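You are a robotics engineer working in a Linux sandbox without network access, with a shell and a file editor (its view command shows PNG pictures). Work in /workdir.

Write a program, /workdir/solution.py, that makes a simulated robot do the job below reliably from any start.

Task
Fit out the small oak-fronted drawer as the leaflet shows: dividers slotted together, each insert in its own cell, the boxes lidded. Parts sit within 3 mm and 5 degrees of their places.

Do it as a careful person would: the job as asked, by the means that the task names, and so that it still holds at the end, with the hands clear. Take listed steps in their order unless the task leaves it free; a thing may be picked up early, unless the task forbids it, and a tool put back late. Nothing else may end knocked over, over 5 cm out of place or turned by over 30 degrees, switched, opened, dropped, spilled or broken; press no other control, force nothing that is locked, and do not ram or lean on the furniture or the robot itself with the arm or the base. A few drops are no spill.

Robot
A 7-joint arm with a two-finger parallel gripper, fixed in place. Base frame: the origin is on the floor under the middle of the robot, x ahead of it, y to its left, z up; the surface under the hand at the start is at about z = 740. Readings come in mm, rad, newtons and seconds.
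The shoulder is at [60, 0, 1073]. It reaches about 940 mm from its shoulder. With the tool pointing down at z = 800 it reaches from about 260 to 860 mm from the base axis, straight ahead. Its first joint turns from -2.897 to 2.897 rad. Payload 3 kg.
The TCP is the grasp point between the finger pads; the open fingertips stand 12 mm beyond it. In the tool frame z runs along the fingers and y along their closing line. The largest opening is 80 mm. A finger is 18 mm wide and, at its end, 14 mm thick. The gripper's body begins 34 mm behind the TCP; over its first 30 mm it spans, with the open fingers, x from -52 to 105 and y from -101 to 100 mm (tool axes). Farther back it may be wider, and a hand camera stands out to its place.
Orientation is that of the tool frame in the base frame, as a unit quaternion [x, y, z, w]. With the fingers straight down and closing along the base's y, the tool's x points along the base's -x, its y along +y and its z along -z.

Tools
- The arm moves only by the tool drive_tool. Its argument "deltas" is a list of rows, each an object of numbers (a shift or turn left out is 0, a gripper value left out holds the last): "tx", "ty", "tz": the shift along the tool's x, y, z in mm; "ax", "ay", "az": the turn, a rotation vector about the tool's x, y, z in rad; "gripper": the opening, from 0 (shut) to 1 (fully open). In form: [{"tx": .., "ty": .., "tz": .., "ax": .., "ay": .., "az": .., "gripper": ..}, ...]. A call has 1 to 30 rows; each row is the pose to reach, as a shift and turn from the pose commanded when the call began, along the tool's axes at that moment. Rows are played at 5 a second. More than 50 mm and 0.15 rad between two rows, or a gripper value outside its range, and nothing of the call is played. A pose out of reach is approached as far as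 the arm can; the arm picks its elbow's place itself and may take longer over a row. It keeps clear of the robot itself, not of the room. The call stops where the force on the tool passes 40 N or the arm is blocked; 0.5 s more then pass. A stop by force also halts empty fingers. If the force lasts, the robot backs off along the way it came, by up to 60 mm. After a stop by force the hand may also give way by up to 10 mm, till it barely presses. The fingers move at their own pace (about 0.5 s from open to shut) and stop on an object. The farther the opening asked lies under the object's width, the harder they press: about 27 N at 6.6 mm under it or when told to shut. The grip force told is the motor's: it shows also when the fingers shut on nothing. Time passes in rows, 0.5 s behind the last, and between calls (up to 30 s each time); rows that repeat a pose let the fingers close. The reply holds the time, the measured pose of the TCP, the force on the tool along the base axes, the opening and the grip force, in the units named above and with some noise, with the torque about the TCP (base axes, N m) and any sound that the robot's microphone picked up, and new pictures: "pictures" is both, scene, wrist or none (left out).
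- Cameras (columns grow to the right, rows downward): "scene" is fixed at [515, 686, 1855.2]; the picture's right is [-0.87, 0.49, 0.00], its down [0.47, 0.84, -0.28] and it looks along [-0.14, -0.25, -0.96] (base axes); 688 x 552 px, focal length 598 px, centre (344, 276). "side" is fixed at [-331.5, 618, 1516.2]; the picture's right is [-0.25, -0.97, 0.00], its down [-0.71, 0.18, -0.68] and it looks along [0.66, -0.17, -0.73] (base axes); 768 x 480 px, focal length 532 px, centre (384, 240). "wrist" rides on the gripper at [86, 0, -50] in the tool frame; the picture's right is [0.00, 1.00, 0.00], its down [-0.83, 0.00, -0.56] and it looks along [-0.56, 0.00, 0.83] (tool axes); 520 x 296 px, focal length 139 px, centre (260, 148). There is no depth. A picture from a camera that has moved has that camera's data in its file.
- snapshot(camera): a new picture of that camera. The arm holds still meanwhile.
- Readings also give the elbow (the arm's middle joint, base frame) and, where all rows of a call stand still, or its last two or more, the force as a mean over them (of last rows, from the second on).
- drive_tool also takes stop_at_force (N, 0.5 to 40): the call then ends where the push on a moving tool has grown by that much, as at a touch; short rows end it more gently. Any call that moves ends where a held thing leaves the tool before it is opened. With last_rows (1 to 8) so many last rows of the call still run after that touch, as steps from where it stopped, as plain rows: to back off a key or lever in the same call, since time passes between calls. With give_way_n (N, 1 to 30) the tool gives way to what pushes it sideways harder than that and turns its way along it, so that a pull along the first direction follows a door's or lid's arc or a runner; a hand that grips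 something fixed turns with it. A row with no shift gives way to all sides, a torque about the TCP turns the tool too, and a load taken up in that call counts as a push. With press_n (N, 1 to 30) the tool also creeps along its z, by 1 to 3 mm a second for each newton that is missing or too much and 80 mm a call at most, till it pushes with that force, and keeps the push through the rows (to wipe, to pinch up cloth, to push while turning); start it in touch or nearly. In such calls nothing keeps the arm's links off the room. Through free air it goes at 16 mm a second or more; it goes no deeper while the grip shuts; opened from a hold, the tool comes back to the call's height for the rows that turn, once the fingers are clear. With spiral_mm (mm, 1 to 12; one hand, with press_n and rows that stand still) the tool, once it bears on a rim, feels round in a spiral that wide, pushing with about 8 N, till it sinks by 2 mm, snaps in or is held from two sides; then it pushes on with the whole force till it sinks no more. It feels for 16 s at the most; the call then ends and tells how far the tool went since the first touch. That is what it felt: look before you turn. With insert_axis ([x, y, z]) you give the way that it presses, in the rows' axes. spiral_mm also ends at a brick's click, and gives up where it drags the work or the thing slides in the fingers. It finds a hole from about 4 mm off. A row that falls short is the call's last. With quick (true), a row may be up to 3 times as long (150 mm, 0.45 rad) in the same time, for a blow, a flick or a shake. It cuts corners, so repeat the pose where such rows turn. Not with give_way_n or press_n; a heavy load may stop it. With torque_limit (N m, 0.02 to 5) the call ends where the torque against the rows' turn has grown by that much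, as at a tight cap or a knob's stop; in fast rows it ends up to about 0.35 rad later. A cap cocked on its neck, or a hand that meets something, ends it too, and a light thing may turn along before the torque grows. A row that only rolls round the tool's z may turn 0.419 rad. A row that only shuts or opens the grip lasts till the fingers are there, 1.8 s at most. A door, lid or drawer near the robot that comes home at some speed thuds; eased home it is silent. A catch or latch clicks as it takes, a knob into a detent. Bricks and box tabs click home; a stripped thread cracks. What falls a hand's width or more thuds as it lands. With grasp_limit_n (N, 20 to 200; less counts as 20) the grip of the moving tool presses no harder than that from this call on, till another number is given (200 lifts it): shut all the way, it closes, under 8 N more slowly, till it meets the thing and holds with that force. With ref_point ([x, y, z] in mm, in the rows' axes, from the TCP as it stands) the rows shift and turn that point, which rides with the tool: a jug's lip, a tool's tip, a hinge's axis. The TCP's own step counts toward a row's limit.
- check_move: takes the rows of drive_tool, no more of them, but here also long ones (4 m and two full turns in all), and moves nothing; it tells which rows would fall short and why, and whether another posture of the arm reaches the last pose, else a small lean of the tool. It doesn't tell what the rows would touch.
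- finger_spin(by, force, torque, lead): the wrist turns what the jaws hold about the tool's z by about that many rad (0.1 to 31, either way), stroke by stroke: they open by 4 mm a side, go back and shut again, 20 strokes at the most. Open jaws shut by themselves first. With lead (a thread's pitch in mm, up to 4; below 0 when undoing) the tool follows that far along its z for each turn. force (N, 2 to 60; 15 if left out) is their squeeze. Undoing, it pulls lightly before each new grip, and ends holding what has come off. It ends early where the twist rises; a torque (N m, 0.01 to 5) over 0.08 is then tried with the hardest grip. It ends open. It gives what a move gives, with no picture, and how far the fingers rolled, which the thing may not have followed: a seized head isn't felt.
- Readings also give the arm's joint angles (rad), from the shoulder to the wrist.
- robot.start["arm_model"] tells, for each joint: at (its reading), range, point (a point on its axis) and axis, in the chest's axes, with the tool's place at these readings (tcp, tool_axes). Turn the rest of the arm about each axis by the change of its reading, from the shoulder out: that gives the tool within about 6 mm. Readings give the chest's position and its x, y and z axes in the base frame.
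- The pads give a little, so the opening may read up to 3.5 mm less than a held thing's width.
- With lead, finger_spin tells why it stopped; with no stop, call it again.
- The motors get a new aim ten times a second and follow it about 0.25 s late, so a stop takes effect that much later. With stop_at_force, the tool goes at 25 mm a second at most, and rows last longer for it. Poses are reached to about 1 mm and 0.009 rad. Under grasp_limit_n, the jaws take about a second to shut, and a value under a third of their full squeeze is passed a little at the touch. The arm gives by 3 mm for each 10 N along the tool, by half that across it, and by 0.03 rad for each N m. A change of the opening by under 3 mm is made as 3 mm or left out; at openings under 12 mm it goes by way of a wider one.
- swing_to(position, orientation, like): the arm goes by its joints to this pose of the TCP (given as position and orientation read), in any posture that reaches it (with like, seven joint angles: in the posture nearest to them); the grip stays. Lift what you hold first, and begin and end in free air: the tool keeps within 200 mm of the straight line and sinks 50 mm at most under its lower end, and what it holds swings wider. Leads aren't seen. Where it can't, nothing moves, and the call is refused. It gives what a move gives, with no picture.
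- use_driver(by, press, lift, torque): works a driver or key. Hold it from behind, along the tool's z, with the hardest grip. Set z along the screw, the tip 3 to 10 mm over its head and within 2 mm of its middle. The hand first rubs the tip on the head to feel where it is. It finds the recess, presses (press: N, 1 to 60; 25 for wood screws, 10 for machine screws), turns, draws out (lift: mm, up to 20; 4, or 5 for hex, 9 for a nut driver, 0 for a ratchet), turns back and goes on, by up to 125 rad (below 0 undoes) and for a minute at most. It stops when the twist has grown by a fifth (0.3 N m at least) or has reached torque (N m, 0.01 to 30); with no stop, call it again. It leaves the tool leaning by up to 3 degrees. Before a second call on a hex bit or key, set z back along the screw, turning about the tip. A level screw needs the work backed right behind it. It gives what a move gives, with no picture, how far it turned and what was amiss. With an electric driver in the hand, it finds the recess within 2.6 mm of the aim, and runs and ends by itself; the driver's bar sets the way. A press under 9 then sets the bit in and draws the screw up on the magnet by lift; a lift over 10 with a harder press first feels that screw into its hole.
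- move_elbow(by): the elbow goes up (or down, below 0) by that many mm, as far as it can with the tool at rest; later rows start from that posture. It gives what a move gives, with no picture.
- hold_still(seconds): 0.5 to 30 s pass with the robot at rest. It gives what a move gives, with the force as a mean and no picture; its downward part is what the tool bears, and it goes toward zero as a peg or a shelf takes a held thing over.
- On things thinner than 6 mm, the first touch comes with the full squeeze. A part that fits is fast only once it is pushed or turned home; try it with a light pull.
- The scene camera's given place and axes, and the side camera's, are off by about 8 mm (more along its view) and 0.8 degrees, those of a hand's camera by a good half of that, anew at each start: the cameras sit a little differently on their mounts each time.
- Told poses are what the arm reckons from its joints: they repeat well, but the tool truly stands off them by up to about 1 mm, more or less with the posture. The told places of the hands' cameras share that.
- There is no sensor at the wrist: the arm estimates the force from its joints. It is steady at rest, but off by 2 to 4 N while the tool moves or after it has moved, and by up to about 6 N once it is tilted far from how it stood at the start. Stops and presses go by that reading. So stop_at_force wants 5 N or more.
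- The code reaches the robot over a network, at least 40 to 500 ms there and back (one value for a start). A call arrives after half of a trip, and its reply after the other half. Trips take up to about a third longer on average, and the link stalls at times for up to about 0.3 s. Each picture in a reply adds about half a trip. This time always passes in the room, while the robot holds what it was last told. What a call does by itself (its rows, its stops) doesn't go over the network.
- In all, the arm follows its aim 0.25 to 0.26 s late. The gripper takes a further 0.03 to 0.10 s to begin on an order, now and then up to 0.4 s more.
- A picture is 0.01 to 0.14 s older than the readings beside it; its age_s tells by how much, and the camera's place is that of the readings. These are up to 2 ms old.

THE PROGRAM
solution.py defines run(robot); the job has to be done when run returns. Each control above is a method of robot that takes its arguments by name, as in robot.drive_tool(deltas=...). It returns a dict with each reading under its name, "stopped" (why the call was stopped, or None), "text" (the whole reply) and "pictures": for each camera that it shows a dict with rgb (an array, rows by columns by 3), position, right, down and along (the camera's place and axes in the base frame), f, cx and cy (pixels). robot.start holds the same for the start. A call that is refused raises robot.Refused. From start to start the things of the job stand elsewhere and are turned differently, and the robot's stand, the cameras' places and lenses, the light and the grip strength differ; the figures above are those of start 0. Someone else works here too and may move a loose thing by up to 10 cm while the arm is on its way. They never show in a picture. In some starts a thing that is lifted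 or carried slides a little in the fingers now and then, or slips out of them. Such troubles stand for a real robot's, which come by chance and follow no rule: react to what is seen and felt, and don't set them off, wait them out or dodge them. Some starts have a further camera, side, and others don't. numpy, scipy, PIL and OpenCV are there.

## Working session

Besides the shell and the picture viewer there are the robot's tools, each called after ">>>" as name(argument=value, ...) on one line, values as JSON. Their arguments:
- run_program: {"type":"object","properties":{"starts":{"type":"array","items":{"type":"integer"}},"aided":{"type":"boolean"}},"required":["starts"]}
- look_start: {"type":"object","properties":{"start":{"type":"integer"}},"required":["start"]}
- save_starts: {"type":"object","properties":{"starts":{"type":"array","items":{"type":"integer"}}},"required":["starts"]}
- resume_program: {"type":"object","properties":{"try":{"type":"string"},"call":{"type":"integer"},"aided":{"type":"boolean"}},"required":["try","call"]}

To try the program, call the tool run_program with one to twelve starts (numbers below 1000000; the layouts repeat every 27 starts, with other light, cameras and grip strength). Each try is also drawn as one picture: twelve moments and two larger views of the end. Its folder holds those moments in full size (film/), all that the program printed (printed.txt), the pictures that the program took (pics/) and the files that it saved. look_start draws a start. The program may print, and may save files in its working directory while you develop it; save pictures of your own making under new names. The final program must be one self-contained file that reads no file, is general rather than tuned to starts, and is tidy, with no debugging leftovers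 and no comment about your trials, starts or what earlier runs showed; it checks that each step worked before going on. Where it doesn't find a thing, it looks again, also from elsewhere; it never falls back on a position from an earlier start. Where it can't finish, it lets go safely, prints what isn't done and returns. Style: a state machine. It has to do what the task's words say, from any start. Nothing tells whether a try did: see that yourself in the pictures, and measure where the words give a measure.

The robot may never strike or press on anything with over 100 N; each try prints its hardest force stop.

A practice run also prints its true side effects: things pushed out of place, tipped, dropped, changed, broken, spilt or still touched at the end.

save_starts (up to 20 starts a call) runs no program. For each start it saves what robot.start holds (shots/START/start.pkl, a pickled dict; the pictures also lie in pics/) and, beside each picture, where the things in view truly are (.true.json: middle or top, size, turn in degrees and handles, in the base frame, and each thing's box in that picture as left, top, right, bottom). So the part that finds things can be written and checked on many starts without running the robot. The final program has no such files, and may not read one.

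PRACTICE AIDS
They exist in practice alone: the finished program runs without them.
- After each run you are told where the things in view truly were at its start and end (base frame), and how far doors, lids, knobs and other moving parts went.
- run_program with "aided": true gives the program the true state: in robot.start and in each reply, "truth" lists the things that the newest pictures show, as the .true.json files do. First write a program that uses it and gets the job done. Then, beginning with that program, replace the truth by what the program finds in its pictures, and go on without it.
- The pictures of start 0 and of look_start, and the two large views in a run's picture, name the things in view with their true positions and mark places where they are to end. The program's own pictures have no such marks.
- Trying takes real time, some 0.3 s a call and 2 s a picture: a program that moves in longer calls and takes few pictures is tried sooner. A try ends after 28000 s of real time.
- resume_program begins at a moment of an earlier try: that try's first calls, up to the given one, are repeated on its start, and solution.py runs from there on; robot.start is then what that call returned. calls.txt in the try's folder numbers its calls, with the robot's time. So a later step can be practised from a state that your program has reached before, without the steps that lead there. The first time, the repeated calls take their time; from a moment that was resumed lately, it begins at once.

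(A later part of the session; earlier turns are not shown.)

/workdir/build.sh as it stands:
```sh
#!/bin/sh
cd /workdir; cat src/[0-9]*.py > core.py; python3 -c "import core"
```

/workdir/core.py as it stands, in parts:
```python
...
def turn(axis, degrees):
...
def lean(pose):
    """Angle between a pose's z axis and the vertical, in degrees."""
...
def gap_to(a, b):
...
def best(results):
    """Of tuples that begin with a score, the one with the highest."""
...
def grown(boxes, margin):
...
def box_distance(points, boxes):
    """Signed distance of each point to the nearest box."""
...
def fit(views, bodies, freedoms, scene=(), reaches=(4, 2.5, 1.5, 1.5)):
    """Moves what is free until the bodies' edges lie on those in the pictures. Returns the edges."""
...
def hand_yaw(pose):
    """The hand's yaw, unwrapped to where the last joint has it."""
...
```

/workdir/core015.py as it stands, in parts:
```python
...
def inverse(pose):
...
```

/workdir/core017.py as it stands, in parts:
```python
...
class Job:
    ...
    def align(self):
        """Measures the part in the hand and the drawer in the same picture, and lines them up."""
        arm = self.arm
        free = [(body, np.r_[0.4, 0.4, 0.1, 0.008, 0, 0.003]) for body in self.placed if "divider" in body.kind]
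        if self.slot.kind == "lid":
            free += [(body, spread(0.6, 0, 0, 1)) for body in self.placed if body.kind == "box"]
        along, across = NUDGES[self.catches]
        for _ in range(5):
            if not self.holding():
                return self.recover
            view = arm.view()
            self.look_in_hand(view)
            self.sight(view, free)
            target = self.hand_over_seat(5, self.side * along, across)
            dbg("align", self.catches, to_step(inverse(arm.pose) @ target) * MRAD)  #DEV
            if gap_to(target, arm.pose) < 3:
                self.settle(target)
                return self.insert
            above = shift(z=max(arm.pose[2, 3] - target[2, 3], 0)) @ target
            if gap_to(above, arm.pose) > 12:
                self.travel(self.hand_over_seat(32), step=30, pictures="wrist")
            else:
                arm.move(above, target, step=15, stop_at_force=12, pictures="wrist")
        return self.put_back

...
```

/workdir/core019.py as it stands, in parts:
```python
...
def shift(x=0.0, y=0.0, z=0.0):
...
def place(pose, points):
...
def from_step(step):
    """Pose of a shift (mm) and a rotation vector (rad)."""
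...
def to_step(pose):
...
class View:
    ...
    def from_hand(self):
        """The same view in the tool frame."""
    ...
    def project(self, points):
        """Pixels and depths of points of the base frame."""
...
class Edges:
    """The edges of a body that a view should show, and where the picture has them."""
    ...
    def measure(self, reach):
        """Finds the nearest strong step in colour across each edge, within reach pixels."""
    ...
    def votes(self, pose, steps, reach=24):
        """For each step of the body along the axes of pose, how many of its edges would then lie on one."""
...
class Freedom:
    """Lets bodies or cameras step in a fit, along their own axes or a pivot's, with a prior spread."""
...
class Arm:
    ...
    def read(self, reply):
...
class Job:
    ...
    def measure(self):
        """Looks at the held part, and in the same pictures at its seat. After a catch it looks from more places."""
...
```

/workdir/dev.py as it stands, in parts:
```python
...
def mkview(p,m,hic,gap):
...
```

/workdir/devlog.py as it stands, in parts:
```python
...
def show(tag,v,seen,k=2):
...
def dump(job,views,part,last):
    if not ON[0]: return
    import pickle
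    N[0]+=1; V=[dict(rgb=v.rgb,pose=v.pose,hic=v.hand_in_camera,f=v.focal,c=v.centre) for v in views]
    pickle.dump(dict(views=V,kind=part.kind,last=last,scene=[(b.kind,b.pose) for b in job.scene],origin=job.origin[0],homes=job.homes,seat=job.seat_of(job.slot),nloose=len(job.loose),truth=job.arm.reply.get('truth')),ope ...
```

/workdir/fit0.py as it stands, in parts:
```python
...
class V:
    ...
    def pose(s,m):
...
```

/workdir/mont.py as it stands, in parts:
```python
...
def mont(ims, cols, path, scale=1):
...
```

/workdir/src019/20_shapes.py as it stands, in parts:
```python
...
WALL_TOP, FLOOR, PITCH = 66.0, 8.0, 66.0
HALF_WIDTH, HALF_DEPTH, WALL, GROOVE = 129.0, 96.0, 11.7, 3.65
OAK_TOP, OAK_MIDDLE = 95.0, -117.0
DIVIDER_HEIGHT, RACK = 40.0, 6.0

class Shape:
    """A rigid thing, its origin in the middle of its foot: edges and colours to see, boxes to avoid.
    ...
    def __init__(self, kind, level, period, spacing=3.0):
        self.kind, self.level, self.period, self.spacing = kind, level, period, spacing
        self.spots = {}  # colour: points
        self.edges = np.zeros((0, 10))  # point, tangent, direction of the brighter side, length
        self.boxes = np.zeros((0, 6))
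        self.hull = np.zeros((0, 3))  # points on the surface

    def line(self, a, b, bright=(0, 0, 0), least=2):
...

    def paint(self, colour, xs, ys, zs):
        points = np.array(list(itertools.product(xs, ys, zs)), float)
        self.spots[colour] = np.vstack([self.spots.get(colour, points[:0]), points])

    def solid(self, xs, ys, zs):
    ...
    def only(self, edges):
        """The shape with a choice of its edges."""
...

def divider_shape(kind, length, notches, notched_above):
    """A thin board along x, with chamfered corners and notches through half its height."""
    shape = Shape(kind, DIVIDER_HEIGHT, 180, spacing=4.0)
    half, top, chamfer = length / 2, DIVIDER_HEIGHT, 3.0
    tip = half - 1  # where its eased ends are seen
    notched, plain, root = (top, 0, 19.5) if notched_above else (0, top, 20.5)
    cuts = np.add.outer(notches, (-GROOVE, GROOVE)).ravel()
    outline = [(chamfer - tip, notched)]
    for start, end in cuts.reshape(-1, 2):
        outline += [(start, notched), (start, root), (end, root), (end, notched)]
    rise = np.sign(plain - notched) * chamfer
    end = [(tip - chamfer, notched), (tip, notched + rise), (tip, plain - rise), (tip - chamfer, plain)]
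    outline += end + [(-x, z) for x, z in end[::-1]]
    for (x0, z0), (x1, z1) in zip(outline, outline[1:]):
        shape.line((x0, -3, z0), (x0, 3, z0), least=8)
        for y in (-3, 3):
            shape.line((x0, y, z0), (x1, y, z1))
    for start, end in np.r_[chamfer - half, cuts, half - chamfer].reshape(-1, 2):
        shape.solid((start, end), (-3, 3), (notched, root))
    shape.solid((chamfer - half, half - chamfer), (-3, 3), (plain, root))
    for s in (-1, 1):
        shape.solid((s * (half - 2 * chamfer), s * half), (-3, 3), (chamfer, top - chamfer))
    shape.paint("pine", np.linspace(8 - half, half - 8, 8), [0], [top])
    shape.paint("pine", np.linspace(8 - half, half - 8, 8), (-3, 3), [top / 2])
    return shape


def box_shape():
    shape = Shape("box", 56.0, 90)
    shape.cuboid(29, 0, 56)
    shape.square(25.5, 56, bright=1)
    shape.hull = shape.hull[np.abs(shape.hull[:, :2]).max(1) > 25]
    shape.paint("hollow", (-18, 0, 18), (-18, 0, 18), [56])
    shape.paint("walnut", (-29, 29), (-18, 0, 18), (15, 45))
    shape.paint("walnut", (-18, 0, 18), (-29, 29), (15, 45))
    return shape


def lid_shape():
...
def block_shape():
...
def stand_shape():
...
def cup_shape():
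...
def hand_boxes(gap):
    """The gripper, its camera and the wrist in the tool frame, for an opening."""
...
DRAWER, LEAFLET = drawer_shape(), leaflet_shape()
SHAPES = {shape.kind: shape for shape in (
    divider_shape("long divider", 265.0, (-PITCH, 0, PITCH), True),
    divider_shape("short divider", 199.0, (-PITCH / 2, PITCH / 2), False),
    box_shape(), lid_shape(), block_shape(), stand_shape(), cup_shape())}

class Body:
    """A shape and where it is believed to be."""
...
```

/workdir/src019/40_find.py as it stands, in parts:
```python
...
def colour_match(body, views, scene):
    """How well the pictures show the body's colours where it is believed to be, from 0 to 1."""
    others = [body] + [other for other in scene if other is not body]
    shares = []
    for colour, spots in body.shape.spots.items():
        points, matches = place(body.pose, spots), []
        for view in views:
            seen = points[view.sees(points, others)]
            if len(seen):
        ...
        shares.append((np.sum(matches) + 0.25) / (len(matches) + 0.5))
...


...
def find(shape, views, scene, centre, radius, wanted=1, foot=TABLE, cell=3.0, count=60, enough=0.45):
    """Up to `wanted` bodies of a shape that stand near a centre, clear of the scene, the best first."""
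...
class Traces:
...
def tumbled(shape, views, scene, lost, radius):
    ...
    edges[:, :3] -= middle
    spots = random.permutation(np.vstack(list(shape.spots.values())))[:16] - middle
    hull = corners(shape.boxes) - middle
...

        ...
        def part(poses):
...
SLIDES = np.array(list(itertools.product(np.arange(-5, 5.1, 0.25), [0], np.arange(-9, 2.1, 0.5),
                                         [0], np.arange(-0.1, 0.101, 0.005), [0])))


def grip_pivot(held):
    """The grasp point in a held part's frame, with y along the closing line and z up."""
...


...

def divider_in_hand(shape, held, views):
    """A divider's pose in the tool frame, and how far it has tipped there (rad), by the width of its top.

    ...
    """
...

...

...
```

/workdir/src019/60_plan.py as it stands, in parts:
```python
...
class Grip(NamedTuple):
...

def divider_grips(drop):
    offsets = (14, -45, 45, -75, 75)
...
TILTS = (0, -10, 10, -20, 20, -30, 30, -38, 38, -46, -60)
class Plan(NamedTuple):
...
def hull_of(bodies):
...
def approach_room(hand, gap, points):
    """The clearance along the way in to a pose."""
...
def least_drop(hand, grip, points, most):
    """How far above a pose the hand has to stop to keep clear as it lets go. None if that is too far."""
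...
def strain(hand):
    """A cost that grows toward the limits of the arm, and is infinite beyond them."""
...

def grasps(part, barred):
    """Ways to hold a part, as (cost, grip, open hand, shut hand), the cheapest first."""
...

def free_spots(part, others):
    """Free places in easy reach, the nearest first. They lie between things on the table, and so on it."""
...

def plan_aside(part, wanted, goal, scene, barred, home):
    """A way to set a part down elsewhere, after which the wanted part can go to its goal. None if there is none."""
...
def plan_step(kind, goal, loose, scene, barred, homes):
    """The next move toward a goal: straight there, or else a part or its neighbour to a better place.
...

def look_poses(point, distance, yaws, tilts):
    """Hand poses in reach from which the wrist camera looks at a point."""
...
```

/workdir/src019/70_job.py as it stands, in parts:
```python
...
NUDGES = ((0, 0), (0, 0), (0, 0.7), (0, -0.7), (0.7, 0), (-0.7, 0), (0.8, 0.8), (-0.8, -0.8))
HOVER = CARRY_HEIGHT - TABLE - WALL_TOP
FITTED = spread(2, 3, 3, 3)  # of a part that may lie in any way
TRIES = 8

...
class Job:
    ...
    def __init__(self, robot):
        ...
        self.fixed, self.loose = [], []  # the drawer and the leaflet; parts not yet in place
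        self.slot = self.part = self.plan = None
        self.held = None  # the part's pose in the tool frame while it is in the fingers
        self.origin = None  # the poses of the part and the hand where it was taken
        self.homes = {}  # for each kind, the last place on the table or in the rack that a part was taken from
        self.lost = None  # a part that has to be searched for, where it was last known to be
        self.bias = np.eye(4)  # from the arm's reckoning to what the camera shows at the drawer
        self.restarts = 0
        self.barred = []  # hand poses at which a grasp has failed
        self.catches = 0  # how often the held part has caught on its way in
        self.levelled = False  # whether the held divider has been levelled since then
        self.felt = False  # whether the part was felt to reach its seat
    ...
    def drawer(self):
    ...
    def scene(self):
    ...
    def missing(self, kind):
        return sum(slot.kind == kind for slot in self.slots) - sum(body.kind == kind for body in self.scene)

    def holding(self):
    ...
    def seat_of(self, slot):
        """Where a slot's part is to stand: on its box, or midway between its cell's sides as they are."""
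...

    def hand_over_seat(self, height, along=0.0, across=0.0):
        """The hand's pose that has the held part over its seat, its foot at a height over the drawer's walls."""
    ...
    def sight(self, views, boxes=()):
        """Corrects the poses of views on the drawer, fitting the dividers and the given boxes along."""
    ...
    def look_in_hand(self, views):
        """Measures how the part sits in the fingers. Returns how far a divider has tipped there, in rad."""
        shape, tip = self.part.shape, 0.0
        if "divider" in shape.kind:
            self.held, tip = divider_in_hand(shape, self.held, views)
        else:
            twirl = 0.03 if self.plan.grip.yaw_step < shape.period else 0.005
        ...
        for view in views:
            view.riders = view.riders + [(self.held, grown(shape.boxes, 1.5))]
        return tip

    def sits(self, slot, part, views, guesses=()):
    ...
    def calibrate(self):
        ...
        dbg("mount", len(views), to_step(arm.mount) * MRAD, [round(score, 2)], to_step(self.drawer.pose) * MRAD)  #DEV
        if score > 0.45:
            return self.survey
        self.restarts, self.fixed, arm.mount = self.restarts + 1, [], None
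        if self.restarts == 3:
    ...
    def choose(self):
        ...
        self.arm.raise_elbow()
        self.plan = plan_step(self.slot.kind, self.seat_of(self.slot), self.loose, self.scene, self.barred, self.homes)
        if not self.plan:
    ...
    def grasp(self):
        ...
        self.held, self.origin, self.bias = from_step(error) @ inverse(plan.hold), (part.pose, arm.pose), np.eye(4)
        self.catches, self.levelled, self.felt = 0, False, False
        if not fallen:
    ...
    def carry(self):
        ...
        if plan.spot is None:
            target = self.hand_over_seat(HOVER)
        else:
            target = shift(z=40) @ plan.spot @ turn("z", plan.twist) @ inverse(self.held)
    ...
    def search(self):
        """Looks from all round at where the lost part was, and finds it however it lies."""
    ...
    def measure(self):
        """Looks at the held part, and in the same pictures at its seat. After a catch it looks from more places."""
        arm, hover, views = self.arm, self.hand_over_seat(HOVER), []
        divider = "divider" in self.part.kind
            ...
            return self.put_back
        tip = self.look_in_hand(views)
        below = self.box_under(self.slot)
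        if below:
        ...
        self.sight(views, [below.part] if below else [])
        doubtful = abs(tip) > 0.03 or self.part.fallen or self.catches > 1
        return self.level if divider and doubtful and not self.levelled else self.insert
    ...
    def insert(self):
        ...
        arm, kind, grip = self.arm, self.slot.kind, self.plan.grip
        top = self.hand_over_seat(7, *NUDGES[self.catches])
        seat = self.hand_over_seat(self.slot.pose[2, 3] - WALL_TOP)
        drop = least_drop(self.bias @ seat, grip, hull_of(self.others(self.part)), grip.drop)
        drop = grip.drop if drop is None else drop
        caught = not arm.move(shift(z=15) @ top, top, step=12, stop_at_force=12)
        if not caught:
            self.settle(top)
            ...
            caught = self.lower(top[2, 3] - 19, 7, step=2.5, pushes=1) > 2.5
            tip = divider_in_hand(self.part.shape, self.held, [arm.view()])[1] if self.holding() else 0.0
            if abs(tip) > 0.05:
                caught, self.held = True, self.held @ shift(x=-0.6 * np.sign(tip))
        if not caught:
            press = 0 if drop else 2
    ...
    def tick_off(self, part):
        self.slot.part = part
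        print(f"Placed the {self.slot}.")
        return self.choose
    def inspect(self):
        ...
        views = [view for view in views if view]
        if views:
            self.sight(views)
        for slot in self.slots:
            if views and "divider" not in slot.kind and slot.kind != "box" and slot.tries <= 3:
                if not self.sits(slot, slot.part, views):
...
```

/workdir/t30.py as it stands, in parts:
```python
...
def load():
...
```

```bash
cd /workdir && python3 - <<'E'
import re
def sub(f,a,b,n=1):
    s=open(f).read(); assert s.count(a)>=1,(f,a); s=s.replace(a,b) if n==0 else s.replace(a,b,n); open(f,'w').write(s)
f='src/20_shapes.py'
sub(f,'''        self.spots = {}  # colour: points
''','''        self.spots = {}  # colour: points, each with the way that has to be up for it to count, if any
''')
sub(f,'''    def paint(self, colour, xs, ys, zs):
        points = np.array(list(itertools.product(xs, ys, zs)), float)
''','''    def paint(self, colour, xs, ys, zs, up=(0, 0, 0)):
        points = np.array([point + up for point in itertools.product(xs, ys, zs)], float)
''')
s=open(f).read()
a=s.index('def divider_shape'); b=s.index('def box_shape')
s=s[:a]+'''def divider_shape(kind, spacing=4.0):
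    """A thin board along x, with chamfered corners and notches through half its height."""
    shape = Shape(kind, DIVIDER_HEIGHT, 180, spacing)
    top, chamfer = DIVIDER_HEIGHT, 3.0
    if kind == "long divider":
        half, notches, notched, plain, root = 132.5, (-PITCH, 0, PITCH), top, 0, 19.5
    else:
        half, notches, notched, plain, root = 99.5, (-PITCH / 2, PITCH / 2), 0, top, 20.5
    tip, side = half - 1, 2.88  # where its eased edges are seen
    cuts = np.add.outer(notches, (-GROOVE, GROOVE)).ravel()
    outline = [(chamfer - tip, notched)]
    for start, end in cuts.reshape(-1, 2):
        outline += [(start, notched), (start, root), (end, root), (end, notched)]
    rise = np.sign(plain - notched) * chamfer
    end = [(tip - chamfer, notched), (tip, notched + rise), (tip, plain - rise), (tip - chamfer, plain)]
    outline += end + [(-x, z) for x, z in end[::-1]]
    for (x0, z0), (x1, z1) in zip(outline, outline[1:]):
        shape.line((x0, -side, z0), (x0, side, z0), least=4 if abs(x0) == tip - chamfer else 8)
        for y in (-side, side):
            shape.line((x0, y, z0), (x1, y, z1))
    for start, end in np.r_[chamfer - half, cuts, half - chamfer].reshape(-1, 2):
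        shape.solid((start, end), (-3, 3), (notched, root))
    shape.solid((chamfer - half, half - chamfer), (-3, 3), (plain, root))
    for s in (-1, 1):
        shape.solid((s * (half - 2 * chamfer), s * half), (-3, 3), (chamfer, top - chamfer))
        shape.paint("pine", np.linspace(8 - half, half - 8, 8), [0], [top / 2 * (1 + s)], (0, 0, s))
        shape.paint("pine", np.linspace(8 - half, half - 8, 8), [3 * s], [top / 2], (0, s, 0))
    return shape


'''+s[b:]
s=s.replace('''SHAPES = {shape.kind: shape for shape in (
    divider_shape("long divider", 265.0, (-PITCH, 0, PITCH), True),
    divider_shape("short divider", 199.0, (-PITCH / 2, PITCH / 2), False),
    box_shape(), lid_shape(), block_shape(), stand_shape(), cup_shape())}''','''SHAPES = {shape.kind: shape for shape in (divider_shape("long divider"), divider_shape("short divider"), box_shape(),
                                          lid_shape(), block_shape(), stand_shape(), cup_shape())}''')
open(f,'w').write(s)
f='src/40_find.py'
sub(f,'''        points, matches = place(body.pose, spots), []
''','''        lit = (spots[:, 3:] @ body.pose[2, :3] > 0.6) | ~spots[:, 3:].any(1)
        points, matches = place(body.pose, spots[lit, :3]), []
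''')
sub(f,"[:16] - middle","[:16, :3] - middle")
s=open(f).read(); a=s.index('def divider_in_hand')
s=s[:a]+'''def divider_in_hand(kind, held, view):
    """A divider's pose in the tool frame as if it were level, and how far it has tipped there (rad).

    Under the camera, the place of its end or notch tells how far it has slid, and its width how far it has tipped.
    """
    body, view, pivot = Body(divider_shape(kind, spacing=1.3), held), view.from_hand(), grip_pivot(held)
    fit([view], [body], [Freedom([body], (0, 0.4, 0, 0.002, 0.04, 0.004), pivot)], reaches=(3, 2.5, 2))
    across = Edges(view, Body(body.shape.only(np.abs(body.shape.edges[:, 4]) == 1), body.pose), [])
    slides = np.outer(np.arange(-6, 6.1, 0.25), (1, 0, 0, 0, 0, 0))
    worth = across.votes(body.pose, slides) / (len(across.points) + 1) - np.abs(slides[:, 0]) / 40
    body.pose = body.pose @ from_step(slides[worth.argmax()])
    seen = fit([view], [body], [Freedom([body], (0.4, 0.4, 0, 0.002, 0.03, 0.003), pivot)], reaches=(2, 1.5))
    step = to_step(inverse(held @ pivot) @ body.pose @ pivot)
    dbg("in hand", worth.max(), step * MRAD)  #DEV
    show("hand", view, seen)  #DEV
    return held @ pivot @ from_step(step * (1, 1, 0, 1, 0, 1)) @ inverse(pivot), to_step(inverse(held) @ body.pose)[4]
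'''
open(f,'w').write(s)
E
./build.sh; cat > t50.py <<'E'
from dev import *
D=[d for d in pickle.load(open('div.pkl','rb')) if d['pics'] and d['score']>0.5 and d['run'][:3]!='017']
q=[5,15,50,85,95]
for k in ('long','short'):
  for pert in ((0,0),(2.5,0),(-2.5,0),(0,.1),(0,-.1)):
    R=[]
    for d in D:
        if k not in d['kind']: continue
        i,p,gap,z=d['pics'][0]; v=mkview(p,d['m'],d['hic'],gap); pv=grip_pivot(d['held'])
        held=d['held']@pv@from_step(np.array([pert[0],0,0,0,pert[1],0]))@inverse(pv)
        h,tip=divider_in_hand(d['kind'],held,v); st=to_step(inverse(held@pv)@h@pv); R.append((st[0],tip*1e3*np.sign(pv[0,0]),st[5]*1e3))
        if pert==(0,0): d['x']=to_step(inverse(held)@h)[0]; d['tip']=tip
    R=np.array(R); print(k,pert,'x',np.percentile(R[:,0],q).round(1),'tip',np.percentile(R[:,1],q).round(),'yaw',np.percentile(R[:,2],q).round())
ims=[]
for j,d in enumerate([d for d in D if 'short' in d['kind']][:72]):
    i,p,gap,z=d['pics'][0]; v=mkview(p,d['m'],d['hic'],gap).from_hand(); pose=d['held']@shift(d['x'])
    eye=place(inverse(pose),v.pose[:3,3]); s=np.sign(eye[0])
    Y,X=np.meshgrid(np.arange(-8,8,.125),np.arange(86,108,.125))
    px=v.project(place(pose,np.stack([s*X,Y,0*X+39],-1)))[0].astype(np.float32)
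    im=cv2.remap(v.rgb[...,::-1].copy(),px[...,0],px[...,1],cv2.INTER_CUBIC)
    for x in (95.5,98.5): cv2.line(im,(0,int((x-86)*8)),(34,int((x-86)*8)),(255,0,0),1)
    cv2.putText(im,f"{abs(eye[0]):.0f} {d['x']*s:.1f} {d['tip']*1e3*s:.0f}",(2,12),0,.4,(0,0,255),1); ims.append(im)
mont(ims,12,'v/a.png',1)
E
rm -f v/a.png; python3 t50.py
```

```text
long (0, 0) x [-1.  -0.5 -0.   2.8  3.4] tip [-5. -1. 10. 21. 28.] yaw [-4. -3.  0.  3. 12.]
long (2.5, 0) x [-3.3 -1.4  0.6  2.1  3.7] tip [ 1.  7. 13. 23. 30.] yaw [-4. -3.  0.  4. 12.]
long (-2.5, 0) x [-0.   0.9  1.8  2.1  2.9] tip [-3. 11. 20. 30. 37.] yaw [-4. -3.  0.  4. 11.]
long (0, 0.1) x [-2.  -1.2 -0.5  0.8  5.5] tip [-93. -82. -77. -63.  -2.] yaw [-5. -4.  0.  4. 11.]
long (0, -0.1) x [-0.8 -0.6 -0.1  3.   4.6] tip [ 95. 103. 114. 124. 127.] yaw [-4. -3. -0.  3. 12.]
short (0, 0) x [-4.4 -3.3 -0.2  0.   0.7] tip [-29. -19.  -7.  11.  28.] yaw [-3. -2. -0.  3. 11.]
short (2.5, 0) x [-5.4 -4.4 -2.6 -0.  -0. ] tip [-29. -19.  -7.  16.  33.] yaw [-4. -2. -0.  3. 11.]
short (-2.5, 0) x [-2.9 -1.6  0.   2.3  2.8] tip [-29. -19.  -8.   9.  27.] yaw [-3. -2. -0.  4. 10.]
short (0, 0.1) x [-4.6 -3.6 -0.2  0.   0.3] tip [-128. -116. -103.  -86.  -66.] yaw [-3. -2. -0.  3. 11.]
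short (0, -0.1) x [-4.6 -3.6 -0.2  0.   0.5] tip [ 62.  80.  92. 109. 127.] yaw [-3. -2. -0.  3. 11.]
```

View /workdir/v/a.png

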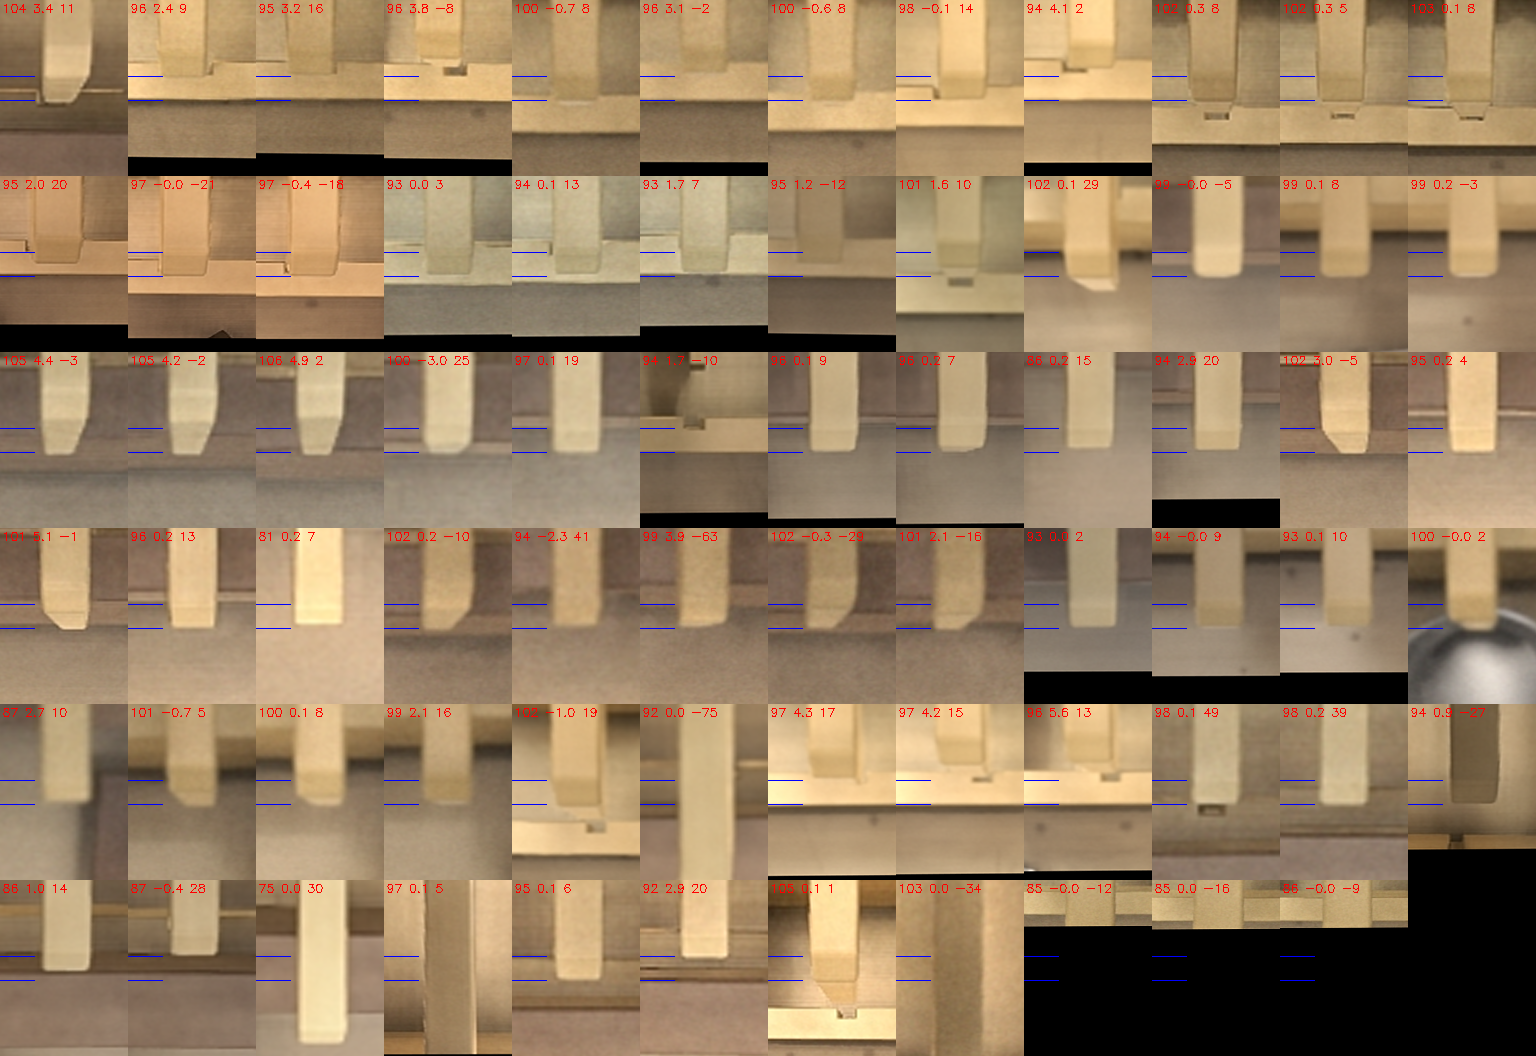

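```bash
cd /workdir && python3 - <<'E'
f='src/40_find.py'
s=open(f).read(); a=s.index('def divider_in_hand')
s=s[:a]+'''def divider_in_hand(kind, held, view, doubt=0.0):
    """A divider's pose in the tool frame as if it were level, and how far it has tipped there (rad).

    Its width under the camera tells the tip. The brink of its end or notch tells a slide of up to `doubt` mm.
    """
    body, view, pivot = Body(divider_shape(kind, spacing=1.3), held), view.from_hand(), grip_pivot(held)
    seen = fit([view], [body], [Freedom([body], (0, 0.4, 0, 0.002, 0.04, 0.004), pivot)], reaches=(3, 2.5, 2, 1.5))
    step = to_step(inverse(held @ pivot) @ body.pose @ pivot)
    near = np.sign(place(inverse(held), view.pose[:3, 3])[0])
    brink = Body(Shape(kind, 0, 0), held @ pivot @ from_step(step * (0, 1, 0, 1, 0, 1)) @ inverse(pivot))
    x, z, bright = BRINKS[kind]
    brink.shape.line((near * x, -3, z), (near * x, 3, z), (near * bright, 0, 0), least=8)
    slides = np.outer(np.linspace(-doubt, doubt, 81), (1, 0, 0, 0, 0, 0))
    worth = Edges(view, brink, []).votes(brink.pose, slides) - np.abs(slides[:, 0]) * 0.3
    dbg("in hand", worth.max(), slides[worth.argmax(), 0], step * MRAD)  #DEV
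    show("hand", view, seen + [Edges(view, Body(brink.shape, brink.pose @ from_step(slides[worth.argmax()])), []).measure(1)])  #DEV
    return brink.pose @ from_step(slides[worth.argmax()]), to_step(inverse(held) @ body.pose)[4]
'''
s=s.replace('''def grip_pivot''','''# The edge of each divider over which the wrist camera looks down: its x and z, and the side that is brighter.
BRINKS = {"long divider": (PITCH + GROOVE, DIVIDER_HEIGHT, 1), "short divider": (98.5, DIVIDER_HEIGHT - 3, 0)}


def grip_pivot''').replace("[0], np.arange(-0.1, 0.101, 0.005), [0])))\n\n\n","[0], np.arange(-0.1, 0.101, 0.005), [0])))\n")
open(f,'w').write(s)
E
./build.sh; sed -i 's/divider_in_hand(d\[.kind.\],held,v)/divider_in_hand(d["kind"],held,v,6)/' t50.py; rm -f v/a.png; python3 t50.py
```

```text
long (0, 0) x [-0.1 -0.   0.1  0.4  0.5] tip [-6. -1.  6. 15. 25.] yaw [-4. -2.  0.  3. 11.]
long (2.5, 0) x [-2.7 -2.5 -2.3 -2.1 -0.8] tip [ 1.  6. 12. 25. 29.] yaw [-4. -3.  0.  3. 11.]
long (-2.5, 0) x [1.2 2.3 2.5 2.8 2.9] tip [-10.  11.  20.  32.  37.] yaw [-4. -3.  0.  3. 11.]
long (0, 0.1) x [-5.5 -5.2 -4.3 -3.1  1.6] tip [-95. -84. -75. -55.   1.] yaw [-4. -3.  0.  3. 11.]
long (0, -0.1) x [1.5 2.8 3.4 4.  4.4] tip [ 94. 101. 107. 121. 124.] yaw [-4. -2.  0.  3. 11.]
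short (0, 0) x [-5.2 -3.7 -0.1  0.   0.6] tip [-31. -16.  -5.  10.  27.] yaw [-2. -2. -0.  3. 10.]
short (2.5, 0) x [-5.7 -4.9 -2.5 -0.  -0. ] tip [-29. -15.  -3.  14.  30.] yaw [-3. -2. -0.  3. 10.]
short (-2.5, 0) x [-3.2 -1.9  0.3  2.4  2.9] tip [-34. -19.  -7.   7.  25.] yaw [-3. -2. -0.  3.  8.]
short (0, 0.1) x [-4.9 -3.3 -0.9  0.1  1.4] tip [-116. -108.  -96.  -81.  -55.] yaw [-2. -2. -0.  3.  9.]
short (0, -0.1) x [-4.8 -4.3 -1.2  0.   1.2] tip [ 52.  76.  90. 103. 118.] yaw [-3. -2. -0.  3. 10.]
```

View /workdir/v/a.png

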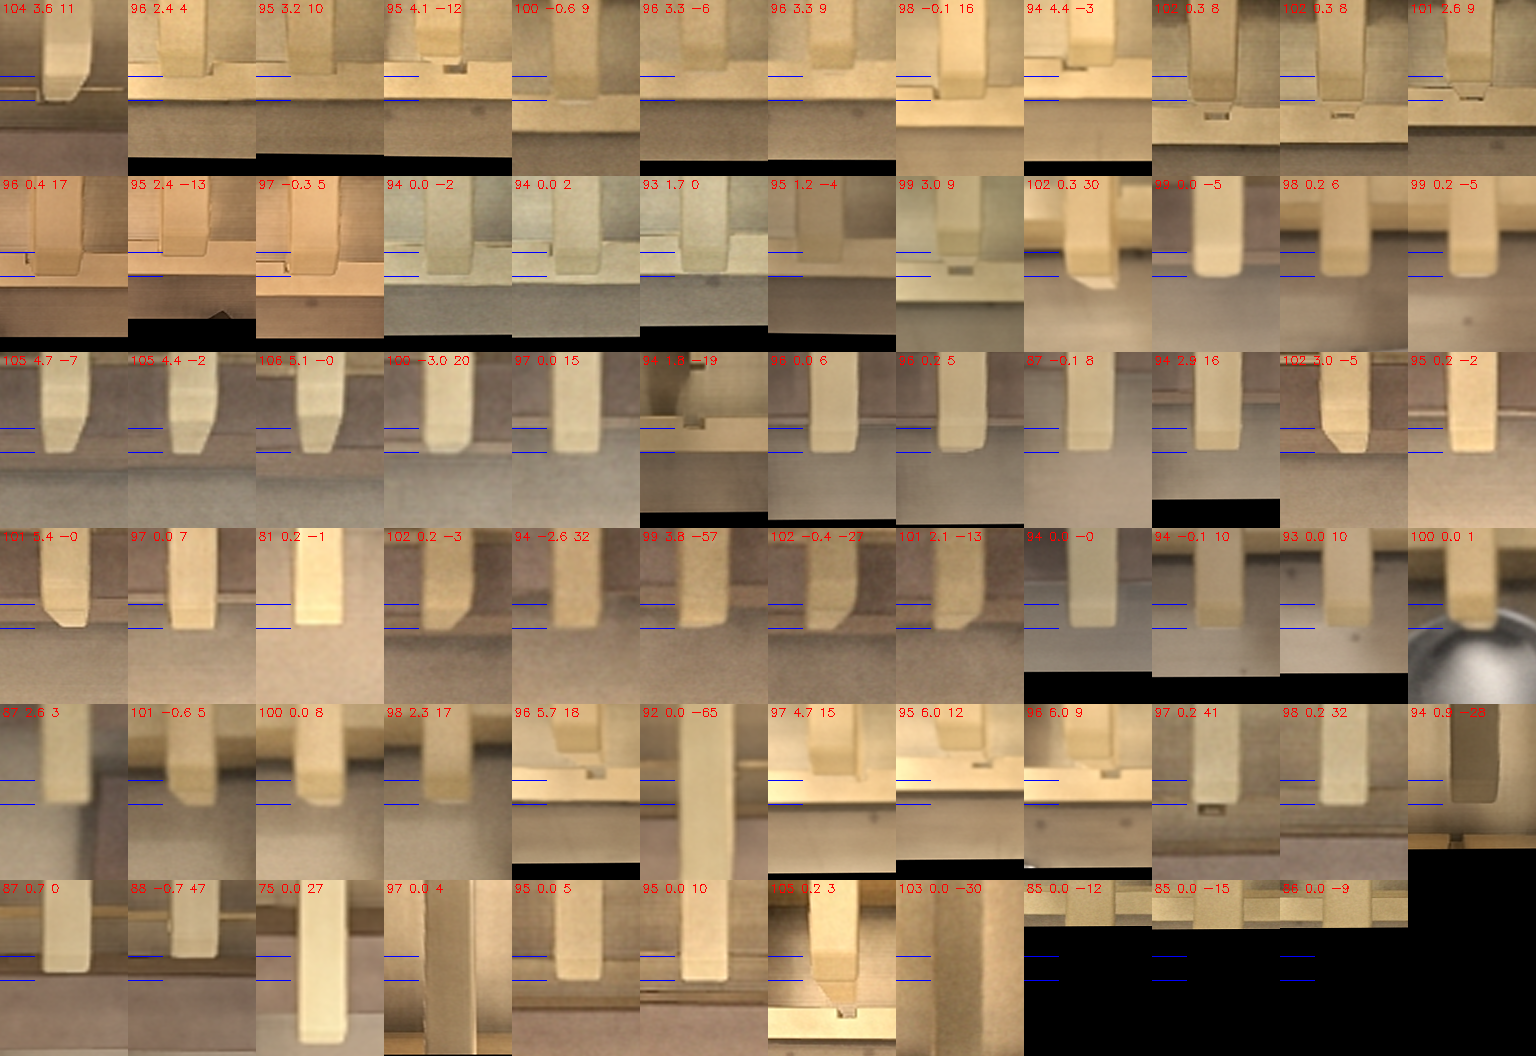

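```bash
cd /workdir && python3 - <<'E'
def sub(f,a,b):
    s=open(f).read(); assert s.count(a)==1,(f,a,s.count(a)); open(f,'w').write(s.replace(a,b))
f='src/40_find.py'
sub(f,'''    near = np.sign(place(inverse(held), view.pose[:3, 3])[0])
''','''    eye = place(inverse(held), view.pose[:3, 3])[0]
''')
sub(f,'''    x, z, bright = BRINKS[kind]
    brink.shape.line((near * x, -3, z), (near * x, 3, z), (near * bright, 0, 0), least=8)
''','''    if kind == "long divider":
        x, z, bright = np.sign(eye) * (PITCH + GROOVE), DIVIDER_HEIGHT, np.sign(eye)
    else:
        x, z, bright = np.sign(eye) * SHORT_END, DIVIDER_HEIGHT - 3 if abs(eye) < SHORT_END else 3, 0
    brink.shape.line((x, -3, z), (x, 3, z), (bright, 0, 0), least=8)
''')
sub(f,'''# The edge of each divider over which the wrist camera looks down: its x and z, and the side that is brighter.
BRINKS = {"long divider": (PITCH + GROOVE, DIVIDER_HEIGHT, 1), "short divider": (98.5, DIVIDER_HEIGHT - 3, 0)}
''','')
sub('src/20_shapes.py','DIVIDER_HEIGHT, RACK = 40.0, 6.0','DIVIDER_HEIGHT, SHORT_END, RACK = 40.0, 98.5, 6.0')
f='src/60_plan.py'
s=open(f).read()
a=s.index('def divider_grips'); b=s.index('TILTS = ')
s=s[:a]+'''def divider_grips(offset, drop):
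    offsets = (offset, -45, 45, -75, 75)
    return ([Grip(37 if roll else 33, 6, 180, x, roll=roll, drop=drop if x == offset else -1)
             for x in offsets for roll in (0, -14, 14, -26, 26)]
            + [Grip(10, DIVIDER_HEIGHT, 180, x, face=face, drop=-1) for x in offsets for face in (-90, 90)])


def grip_table(eye):
    """The grips for each kind. A divider is held so that the camera, at x = eye on the hand, sees its end."""
    offset = float(np.clip(SHORT_END - 5 - eye, 2, 22))
    return {"long divider": divider_grips(offset, 27), "short divider": divider_grips(offset, 21),
            "box": [Grip(54, 58, 90, leeway=16)] + [Grip(52, 3.5, 90, aside=27.25 * side, roll=roll * side, hinge=52)
                                                    for side in (-1, 1) for roll in (0, 12, 24)],
            "lid": [Grip(26, 16, 15)], "block": [Grip(60, 14, 15)], "stand": [Grip(60, 15, 15)],
            "cup": [Grip(75, 58, 15, leeway=4)]}


'''+s[b:]
a=s.index('def grasps'); b=s.index('def free_spots'); c=s.index('def plan_aside'); d=s.index('def look_poses')
s=s[:a]+s[b:c]+s[d:].rstrip()+'''


class Planner:
    """Chooses which part to take next, how to hold it, and where to set it."""

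    def __init__(self, eye):
        self.grips = grip_table(eye)
        self.barred = []  # hand poses at which a grasp has failed: taken only for want of better ones
        self.homes = {}  # for each kind, the last place on the table or in the rack that a part was taken from

    def grasps(self, part):
        """Ways to hold a part, as (cost, grip, open hand, shut hand), the cheapest first."""
        options = []
        for grip in self.grips[part.kind]:
            for yaw, tilt in itertools.product(np.arange(0, 360, grip.yaw_step), TILTS):
                for nearer in {0, grip.leeway * np.sign(tilt)}:
                    take = grip.hand(yaw, tilt, nearer)
                    hand = part.pose @ take
                    if hand[2, 2] > -0.25:
                        continue
                    tried = sum(gap_to(hand, other) < 6 and np.allclose(hand[:3, :3], other[:3, :3], atol=0.1)
                                for other in self.barred)
                    oddness = (abs(tilt) + abs(grip.roll) + abs(nearer) + 2 * abs(grip.aside) + abs(grip.offset) / 4
                               + max(125 - lean(hand), 0) * 2 + max(-tilt, 0) * (grip.offset != 0)) / 8
                    options.append((strain(hand) + oddness + 5 * tried, grip, take, grip.hand(yaw, tilt, nearer, True)))
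        return sorted((option for option in options if option[0] < np.inf), key=lambda option: option[0])

    def move(self, part, goal, scene, seating=True):
        """The best way to take a part and set it at a goal, clear of the scene. None if there is none."""
        around, own = hull_of([body for body in scene if body is not part]), hull_of([part])
        plan = None
        for cost, grip, take, hold in self.grasps(part):
            if plan and cost >= plan.cost:
                break
            if seating and grip.drop < 0:
                continue
            room, opening = max((min(approach_room(part.pose @ take, grip.opening(side), around),
                                     approach_room(part.pose @ take, grip.opening(side), own) + 6,
                                     side + 3), grip.opening(side)) for side in (11, 6, 4))
            if room < 1.5 or box_distance(place(inverse(hold), part.shape.hull), hand_boxes(80)[6:]).min() < 0:
                continue
            cost += (14 - room) / 2.5 + 3 * max(4 - room, 0)
            for twist in part.shape.twists:
                hand = goal @ turn("z", twist) @ hold
                total, limit = cost + strain(hand), plan.cost if plan else np.inf
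                drop = least_drop(hand, grip, around, grip.drop if seating else 0) if total < limit else None
                if drop is not None and total + drop / 3 < limit:
                    plan = Plan(part, grip, take, hold, opening, twist, total + drop / 3, None if seating else goal)
        return plan

    def aside(self, part, wanted, goal, scene):
        """A way to set a part down elsewhere, after which the wanted part can go to its goal. None if there is none."""
        others = [body for body in scene if body is not part]
        for spot in ([self.homes[part.kind]] if part.fallen else []) + free_spots(part, others)[:25]:
            plan, moved = self.move(part, spot, others, seating=False), Body(part.shape, spot)
            if plan and self.move(moved if part is wanted else wanted, goal, [*others, moved]):
                return plan
        return None

    def righting(self, divider, goal, scene):
        """A way to get a fallen divider into its rack, or else flat onto the oak front. None if there is none.

        There its top edge juts out, so that a finger can get under it.
        """
        others, home = [body for body in scene if body is not divider], self.homes[divider.kind]
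        plan = self.move(divider, home, others, seating=False)
        if plan:
            return plan
        options = []
        for x in (0, -50, 50, -90, 90):
            laid = Body(divider.shape, scene[0].pose @ shift(x, OAK_MIDDLE + 16, OAK_TOP + 3) @ turn("x", 90))
            plan = self.move(divider, laid.pose, others, seating=False)
            after = plan and (self.move(laid, goal, others) or self.move(laid, home, others, seating=False))
            if after:
                options.append((-plan.cost - after.cost - 10 * (after.spot is not None) - abs(x) / 50, plan))
        return best(options)[1] if options else None

    def step(self, kind, goal, loose, scene):
        """The next move toward a goal: straight there, or else a part or its neighbour to a better place.

        A fallen part comes first.
        """
        for fallen in (True, False):
            parts = [body for body in loose if body.kind == kind and body.fallen == fallen]
            plans = [self.move(part, goal, scene) for part in parts]
            if any(plans):
                return min(filter(None, plans), key=lambda plan: plan.cost + gap_to(plan.part.pose, goal) / 500)
            pairs = [(body, part) for part in parts for body in loose
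                     if "divider" not in body.kind and gap_to(body.pose, part.pose) < 200]
            pairs.sort(key=lambda pair: gap_to(pair[0].pose, pair[1].pose))
            plans = itertools.chain((self.righting(part, goal, scene) for part in parts if fallen and "divider" in kind),
                                    (self.aside(body, part, goal, scene) for body, part in pairs))
            plan = next(filter(None, plans), None)
            if plan:
                return plan
        return None


'''
open(f,'w').write(s)
f='src/70_job.py'
sub(f,'''        self.homes = {}  # for each kind, the last place on the table or in the rack that a part was taken from
''','')
sub(f,'''        self.barred = []  # hand poses at which a grasp has failed
''','')
sub(f,'self.slot = self.part = self.plan = None','self.planner = self.slot = self.part = self.plan = None')
sub(f,'''        self.levelled = False  #''','''        self.tip = 0.0  # how far the held divider seems tipped in the fingers, in rad
        self.lead = 0.0  # how far it is set off along its length, away from the end that has caught
        self.levelled = False  #''')
sub(f,'''        if score > 0.45:
            return self.survey''','''        if score > 0.45:
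            self.planner = Planner(inverse(arm.view().hand_in_camera)[0, 3])
            return self.survey''')
sub(f,'plan_step(self.slot.kind, self.seat_of(self.slot), self.loose, self.scene, self.barred, self.homes)','self.planner.step(self.slot.kind, self.seat_of(self.slot), self.loose, self.scene)')
s=open(f).read().replace('self.barred','self.planner.barred').replace('self.homes','self.planner.homes'); open(f,'w').write(s)
sub(f,'''        """Measures how the part sits in the fingers. Returns how far a divider has tipped there, in rad."""
        shape, tip = self.part.shape, 0.0
        if "divider" in shape.kind:
            self.held, tip = divider_in_hand(shape, self.held, views)
''','''        """Measures how the part sits in the fingers."""
        shape = self.part.shape
        if "divider" in shape.kind:
            held, self.tip = divider_in_hand(shape.kind, self.held, views[0], 6 if self.levelled else 1.2)
            if self.levelled or abs(self.tip) < TIPPED:
                self.held = held
''')
sub(f,'''grown(shape.boxes, 1.5))]
        return tip
''','''grown(shape.boxes, 1.5))]
''')
sub(f,'''TRIES = 8''','''TIPPED = 0.04  # rad, of a divider in the fingers
TRIES = 8''')
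sub(f,'''    def hand_over_seat(self, height, along=0.0, across=0.0):''','''    def hover(self):
        """Where the held part is measured: over its seat, or a divider with its end beyond the drawer."""
        hand = self.hand_over_seat(HOVER)
        beyond = shift(*place(turn("z", hand_yaw(hand)), (-45, 0, 0))) @ hand
        return beyond if self.part.kind == "short divider" and self.room([beyond]) >= 10 else hand

    def hand_over_seat(self, height, along=0.0, across=0.0):''')
sub(f,'''            target = self.hand_over_seat(HOVER)
''','''            target = self.hover()
''')
sub(f,'arm, hover, views = self.arm, self.hand_over_seat(HOVER), []','arm, hover, views = self.arm, self.hover(), []')
sub(f,'        tip = self.look_in_hand(views)\n','        self.look_in_hand(views)\n')
sub(f,'doubtful = abs(tip) > 0.03 or','doubtful = abs(self.tip) > TIPPED or')
sub(f,'self.catches, self.levelled, self.felt = 0, False, False','self.catches, self.lead, self.levelled, self.felt = 0, 0.0, False, False')
sub(f,'''        top = self.hand_over_seat(7, *NUDGES[self.catches])
''','''        along, across = NUDGES[self.catches]
        top = self.hand_over_seat(7, self.lead if "divider" in kind else along, across)
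''')
sub(f,'''            tip = divider_in_hand(self.part.shape, self.held, [arm.view()])[1] if self.holding() else 0.0
            if abs(tip) > 0.05:
                caught, self.held = True, self.held @ shift(x=-0.6 * np.sign(tip))
''','''            tip = divider_in_hand(kind, self.held, arm.view())[1] - self.tip / 2 if self.holding() else 0.0
            if abs(tip) > 0.05:
                caught, self.lead = True, np.clip(self.lead + 0.5 * np.sign(tip), -1.5, 1.5)
''')
sub(f,'''        return sum(slot.kind == kind for slot in self.slots) - sum(body.kind == kind for body in self.scene)
''','''        """How many parts of a kind a survey should find. A lost divider is left to the search."""
        known = self.scene + [self.lost] * bool(self.lost and "divider" in self.lost.kind)
        return sum(slot.kind == kind for slot in self.slots) - sum(body.kind == kind for body in known)
''')
sub('devlog.py','homes=job.homes','homes=job.planner.homes')
E
./build.sh; grep -n "GRIPS\|plan_step\|plan_move" core.py; sed -i 's/divider_in_hand(d\["kind"\],held,v,6)/divider_in_hand(d["kind"],held,v,1.2)/; s/for pert in .*/for pert in ((0,0),):/' t50.py; python3 t50.py
```

```text
long (0, 0) x [-0.1 -0.   0.1  0.3  0.5] tip [-6. -1.  6. 15. 25.] yaw [-4. -2.  0.  3. 11.]
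short (0, 0) x [-0.5 -0.2 -0.   0.3  0.9] tip [-31. -16.  -5.  10.  27.] yaw [-2. -2. -0.  3. 10.]
```

```bash
cd /workdir && python3 - <<'E'
def sub(f,a,b):
    s=open(f).read(); assert s.count(a)==1,(f,a,s.count(a)); open(f,'w').write(s.replace(a,b))
f='src/70_job.py'
sub(f,'''        caught = not arm.move(shift(z=15) @ top, top, step=12, stop_at_force=12)
''','''        if gap_to(arm.pose, shift(z=HOVER - 7) @ top) > 20:
            arm.move(shift(z=HOVER - 7) @ top, step=20)
        caught = not arm.move(shift(z=15) @ top, top, step=12, stop_at_force=12)
''')
sub(f,'''        self.slot.part = part
''','''        self.slot.part, self.felt = part, False
''')
sub(f,'''        if views:
            self.sight(views)
        for slot''','''        if views:
            self.sight(views)
        self.felt = True
        for slot''')
E
./build.sh; echo '{"cap":520,"drop":{"long divider":0.4,"short divider":0.4,"box":0.3,"lid":0.3,"stand":0.5,"block":0.4,"cup":0.5}}' > devcfg.json
```

```text
(no output)
```

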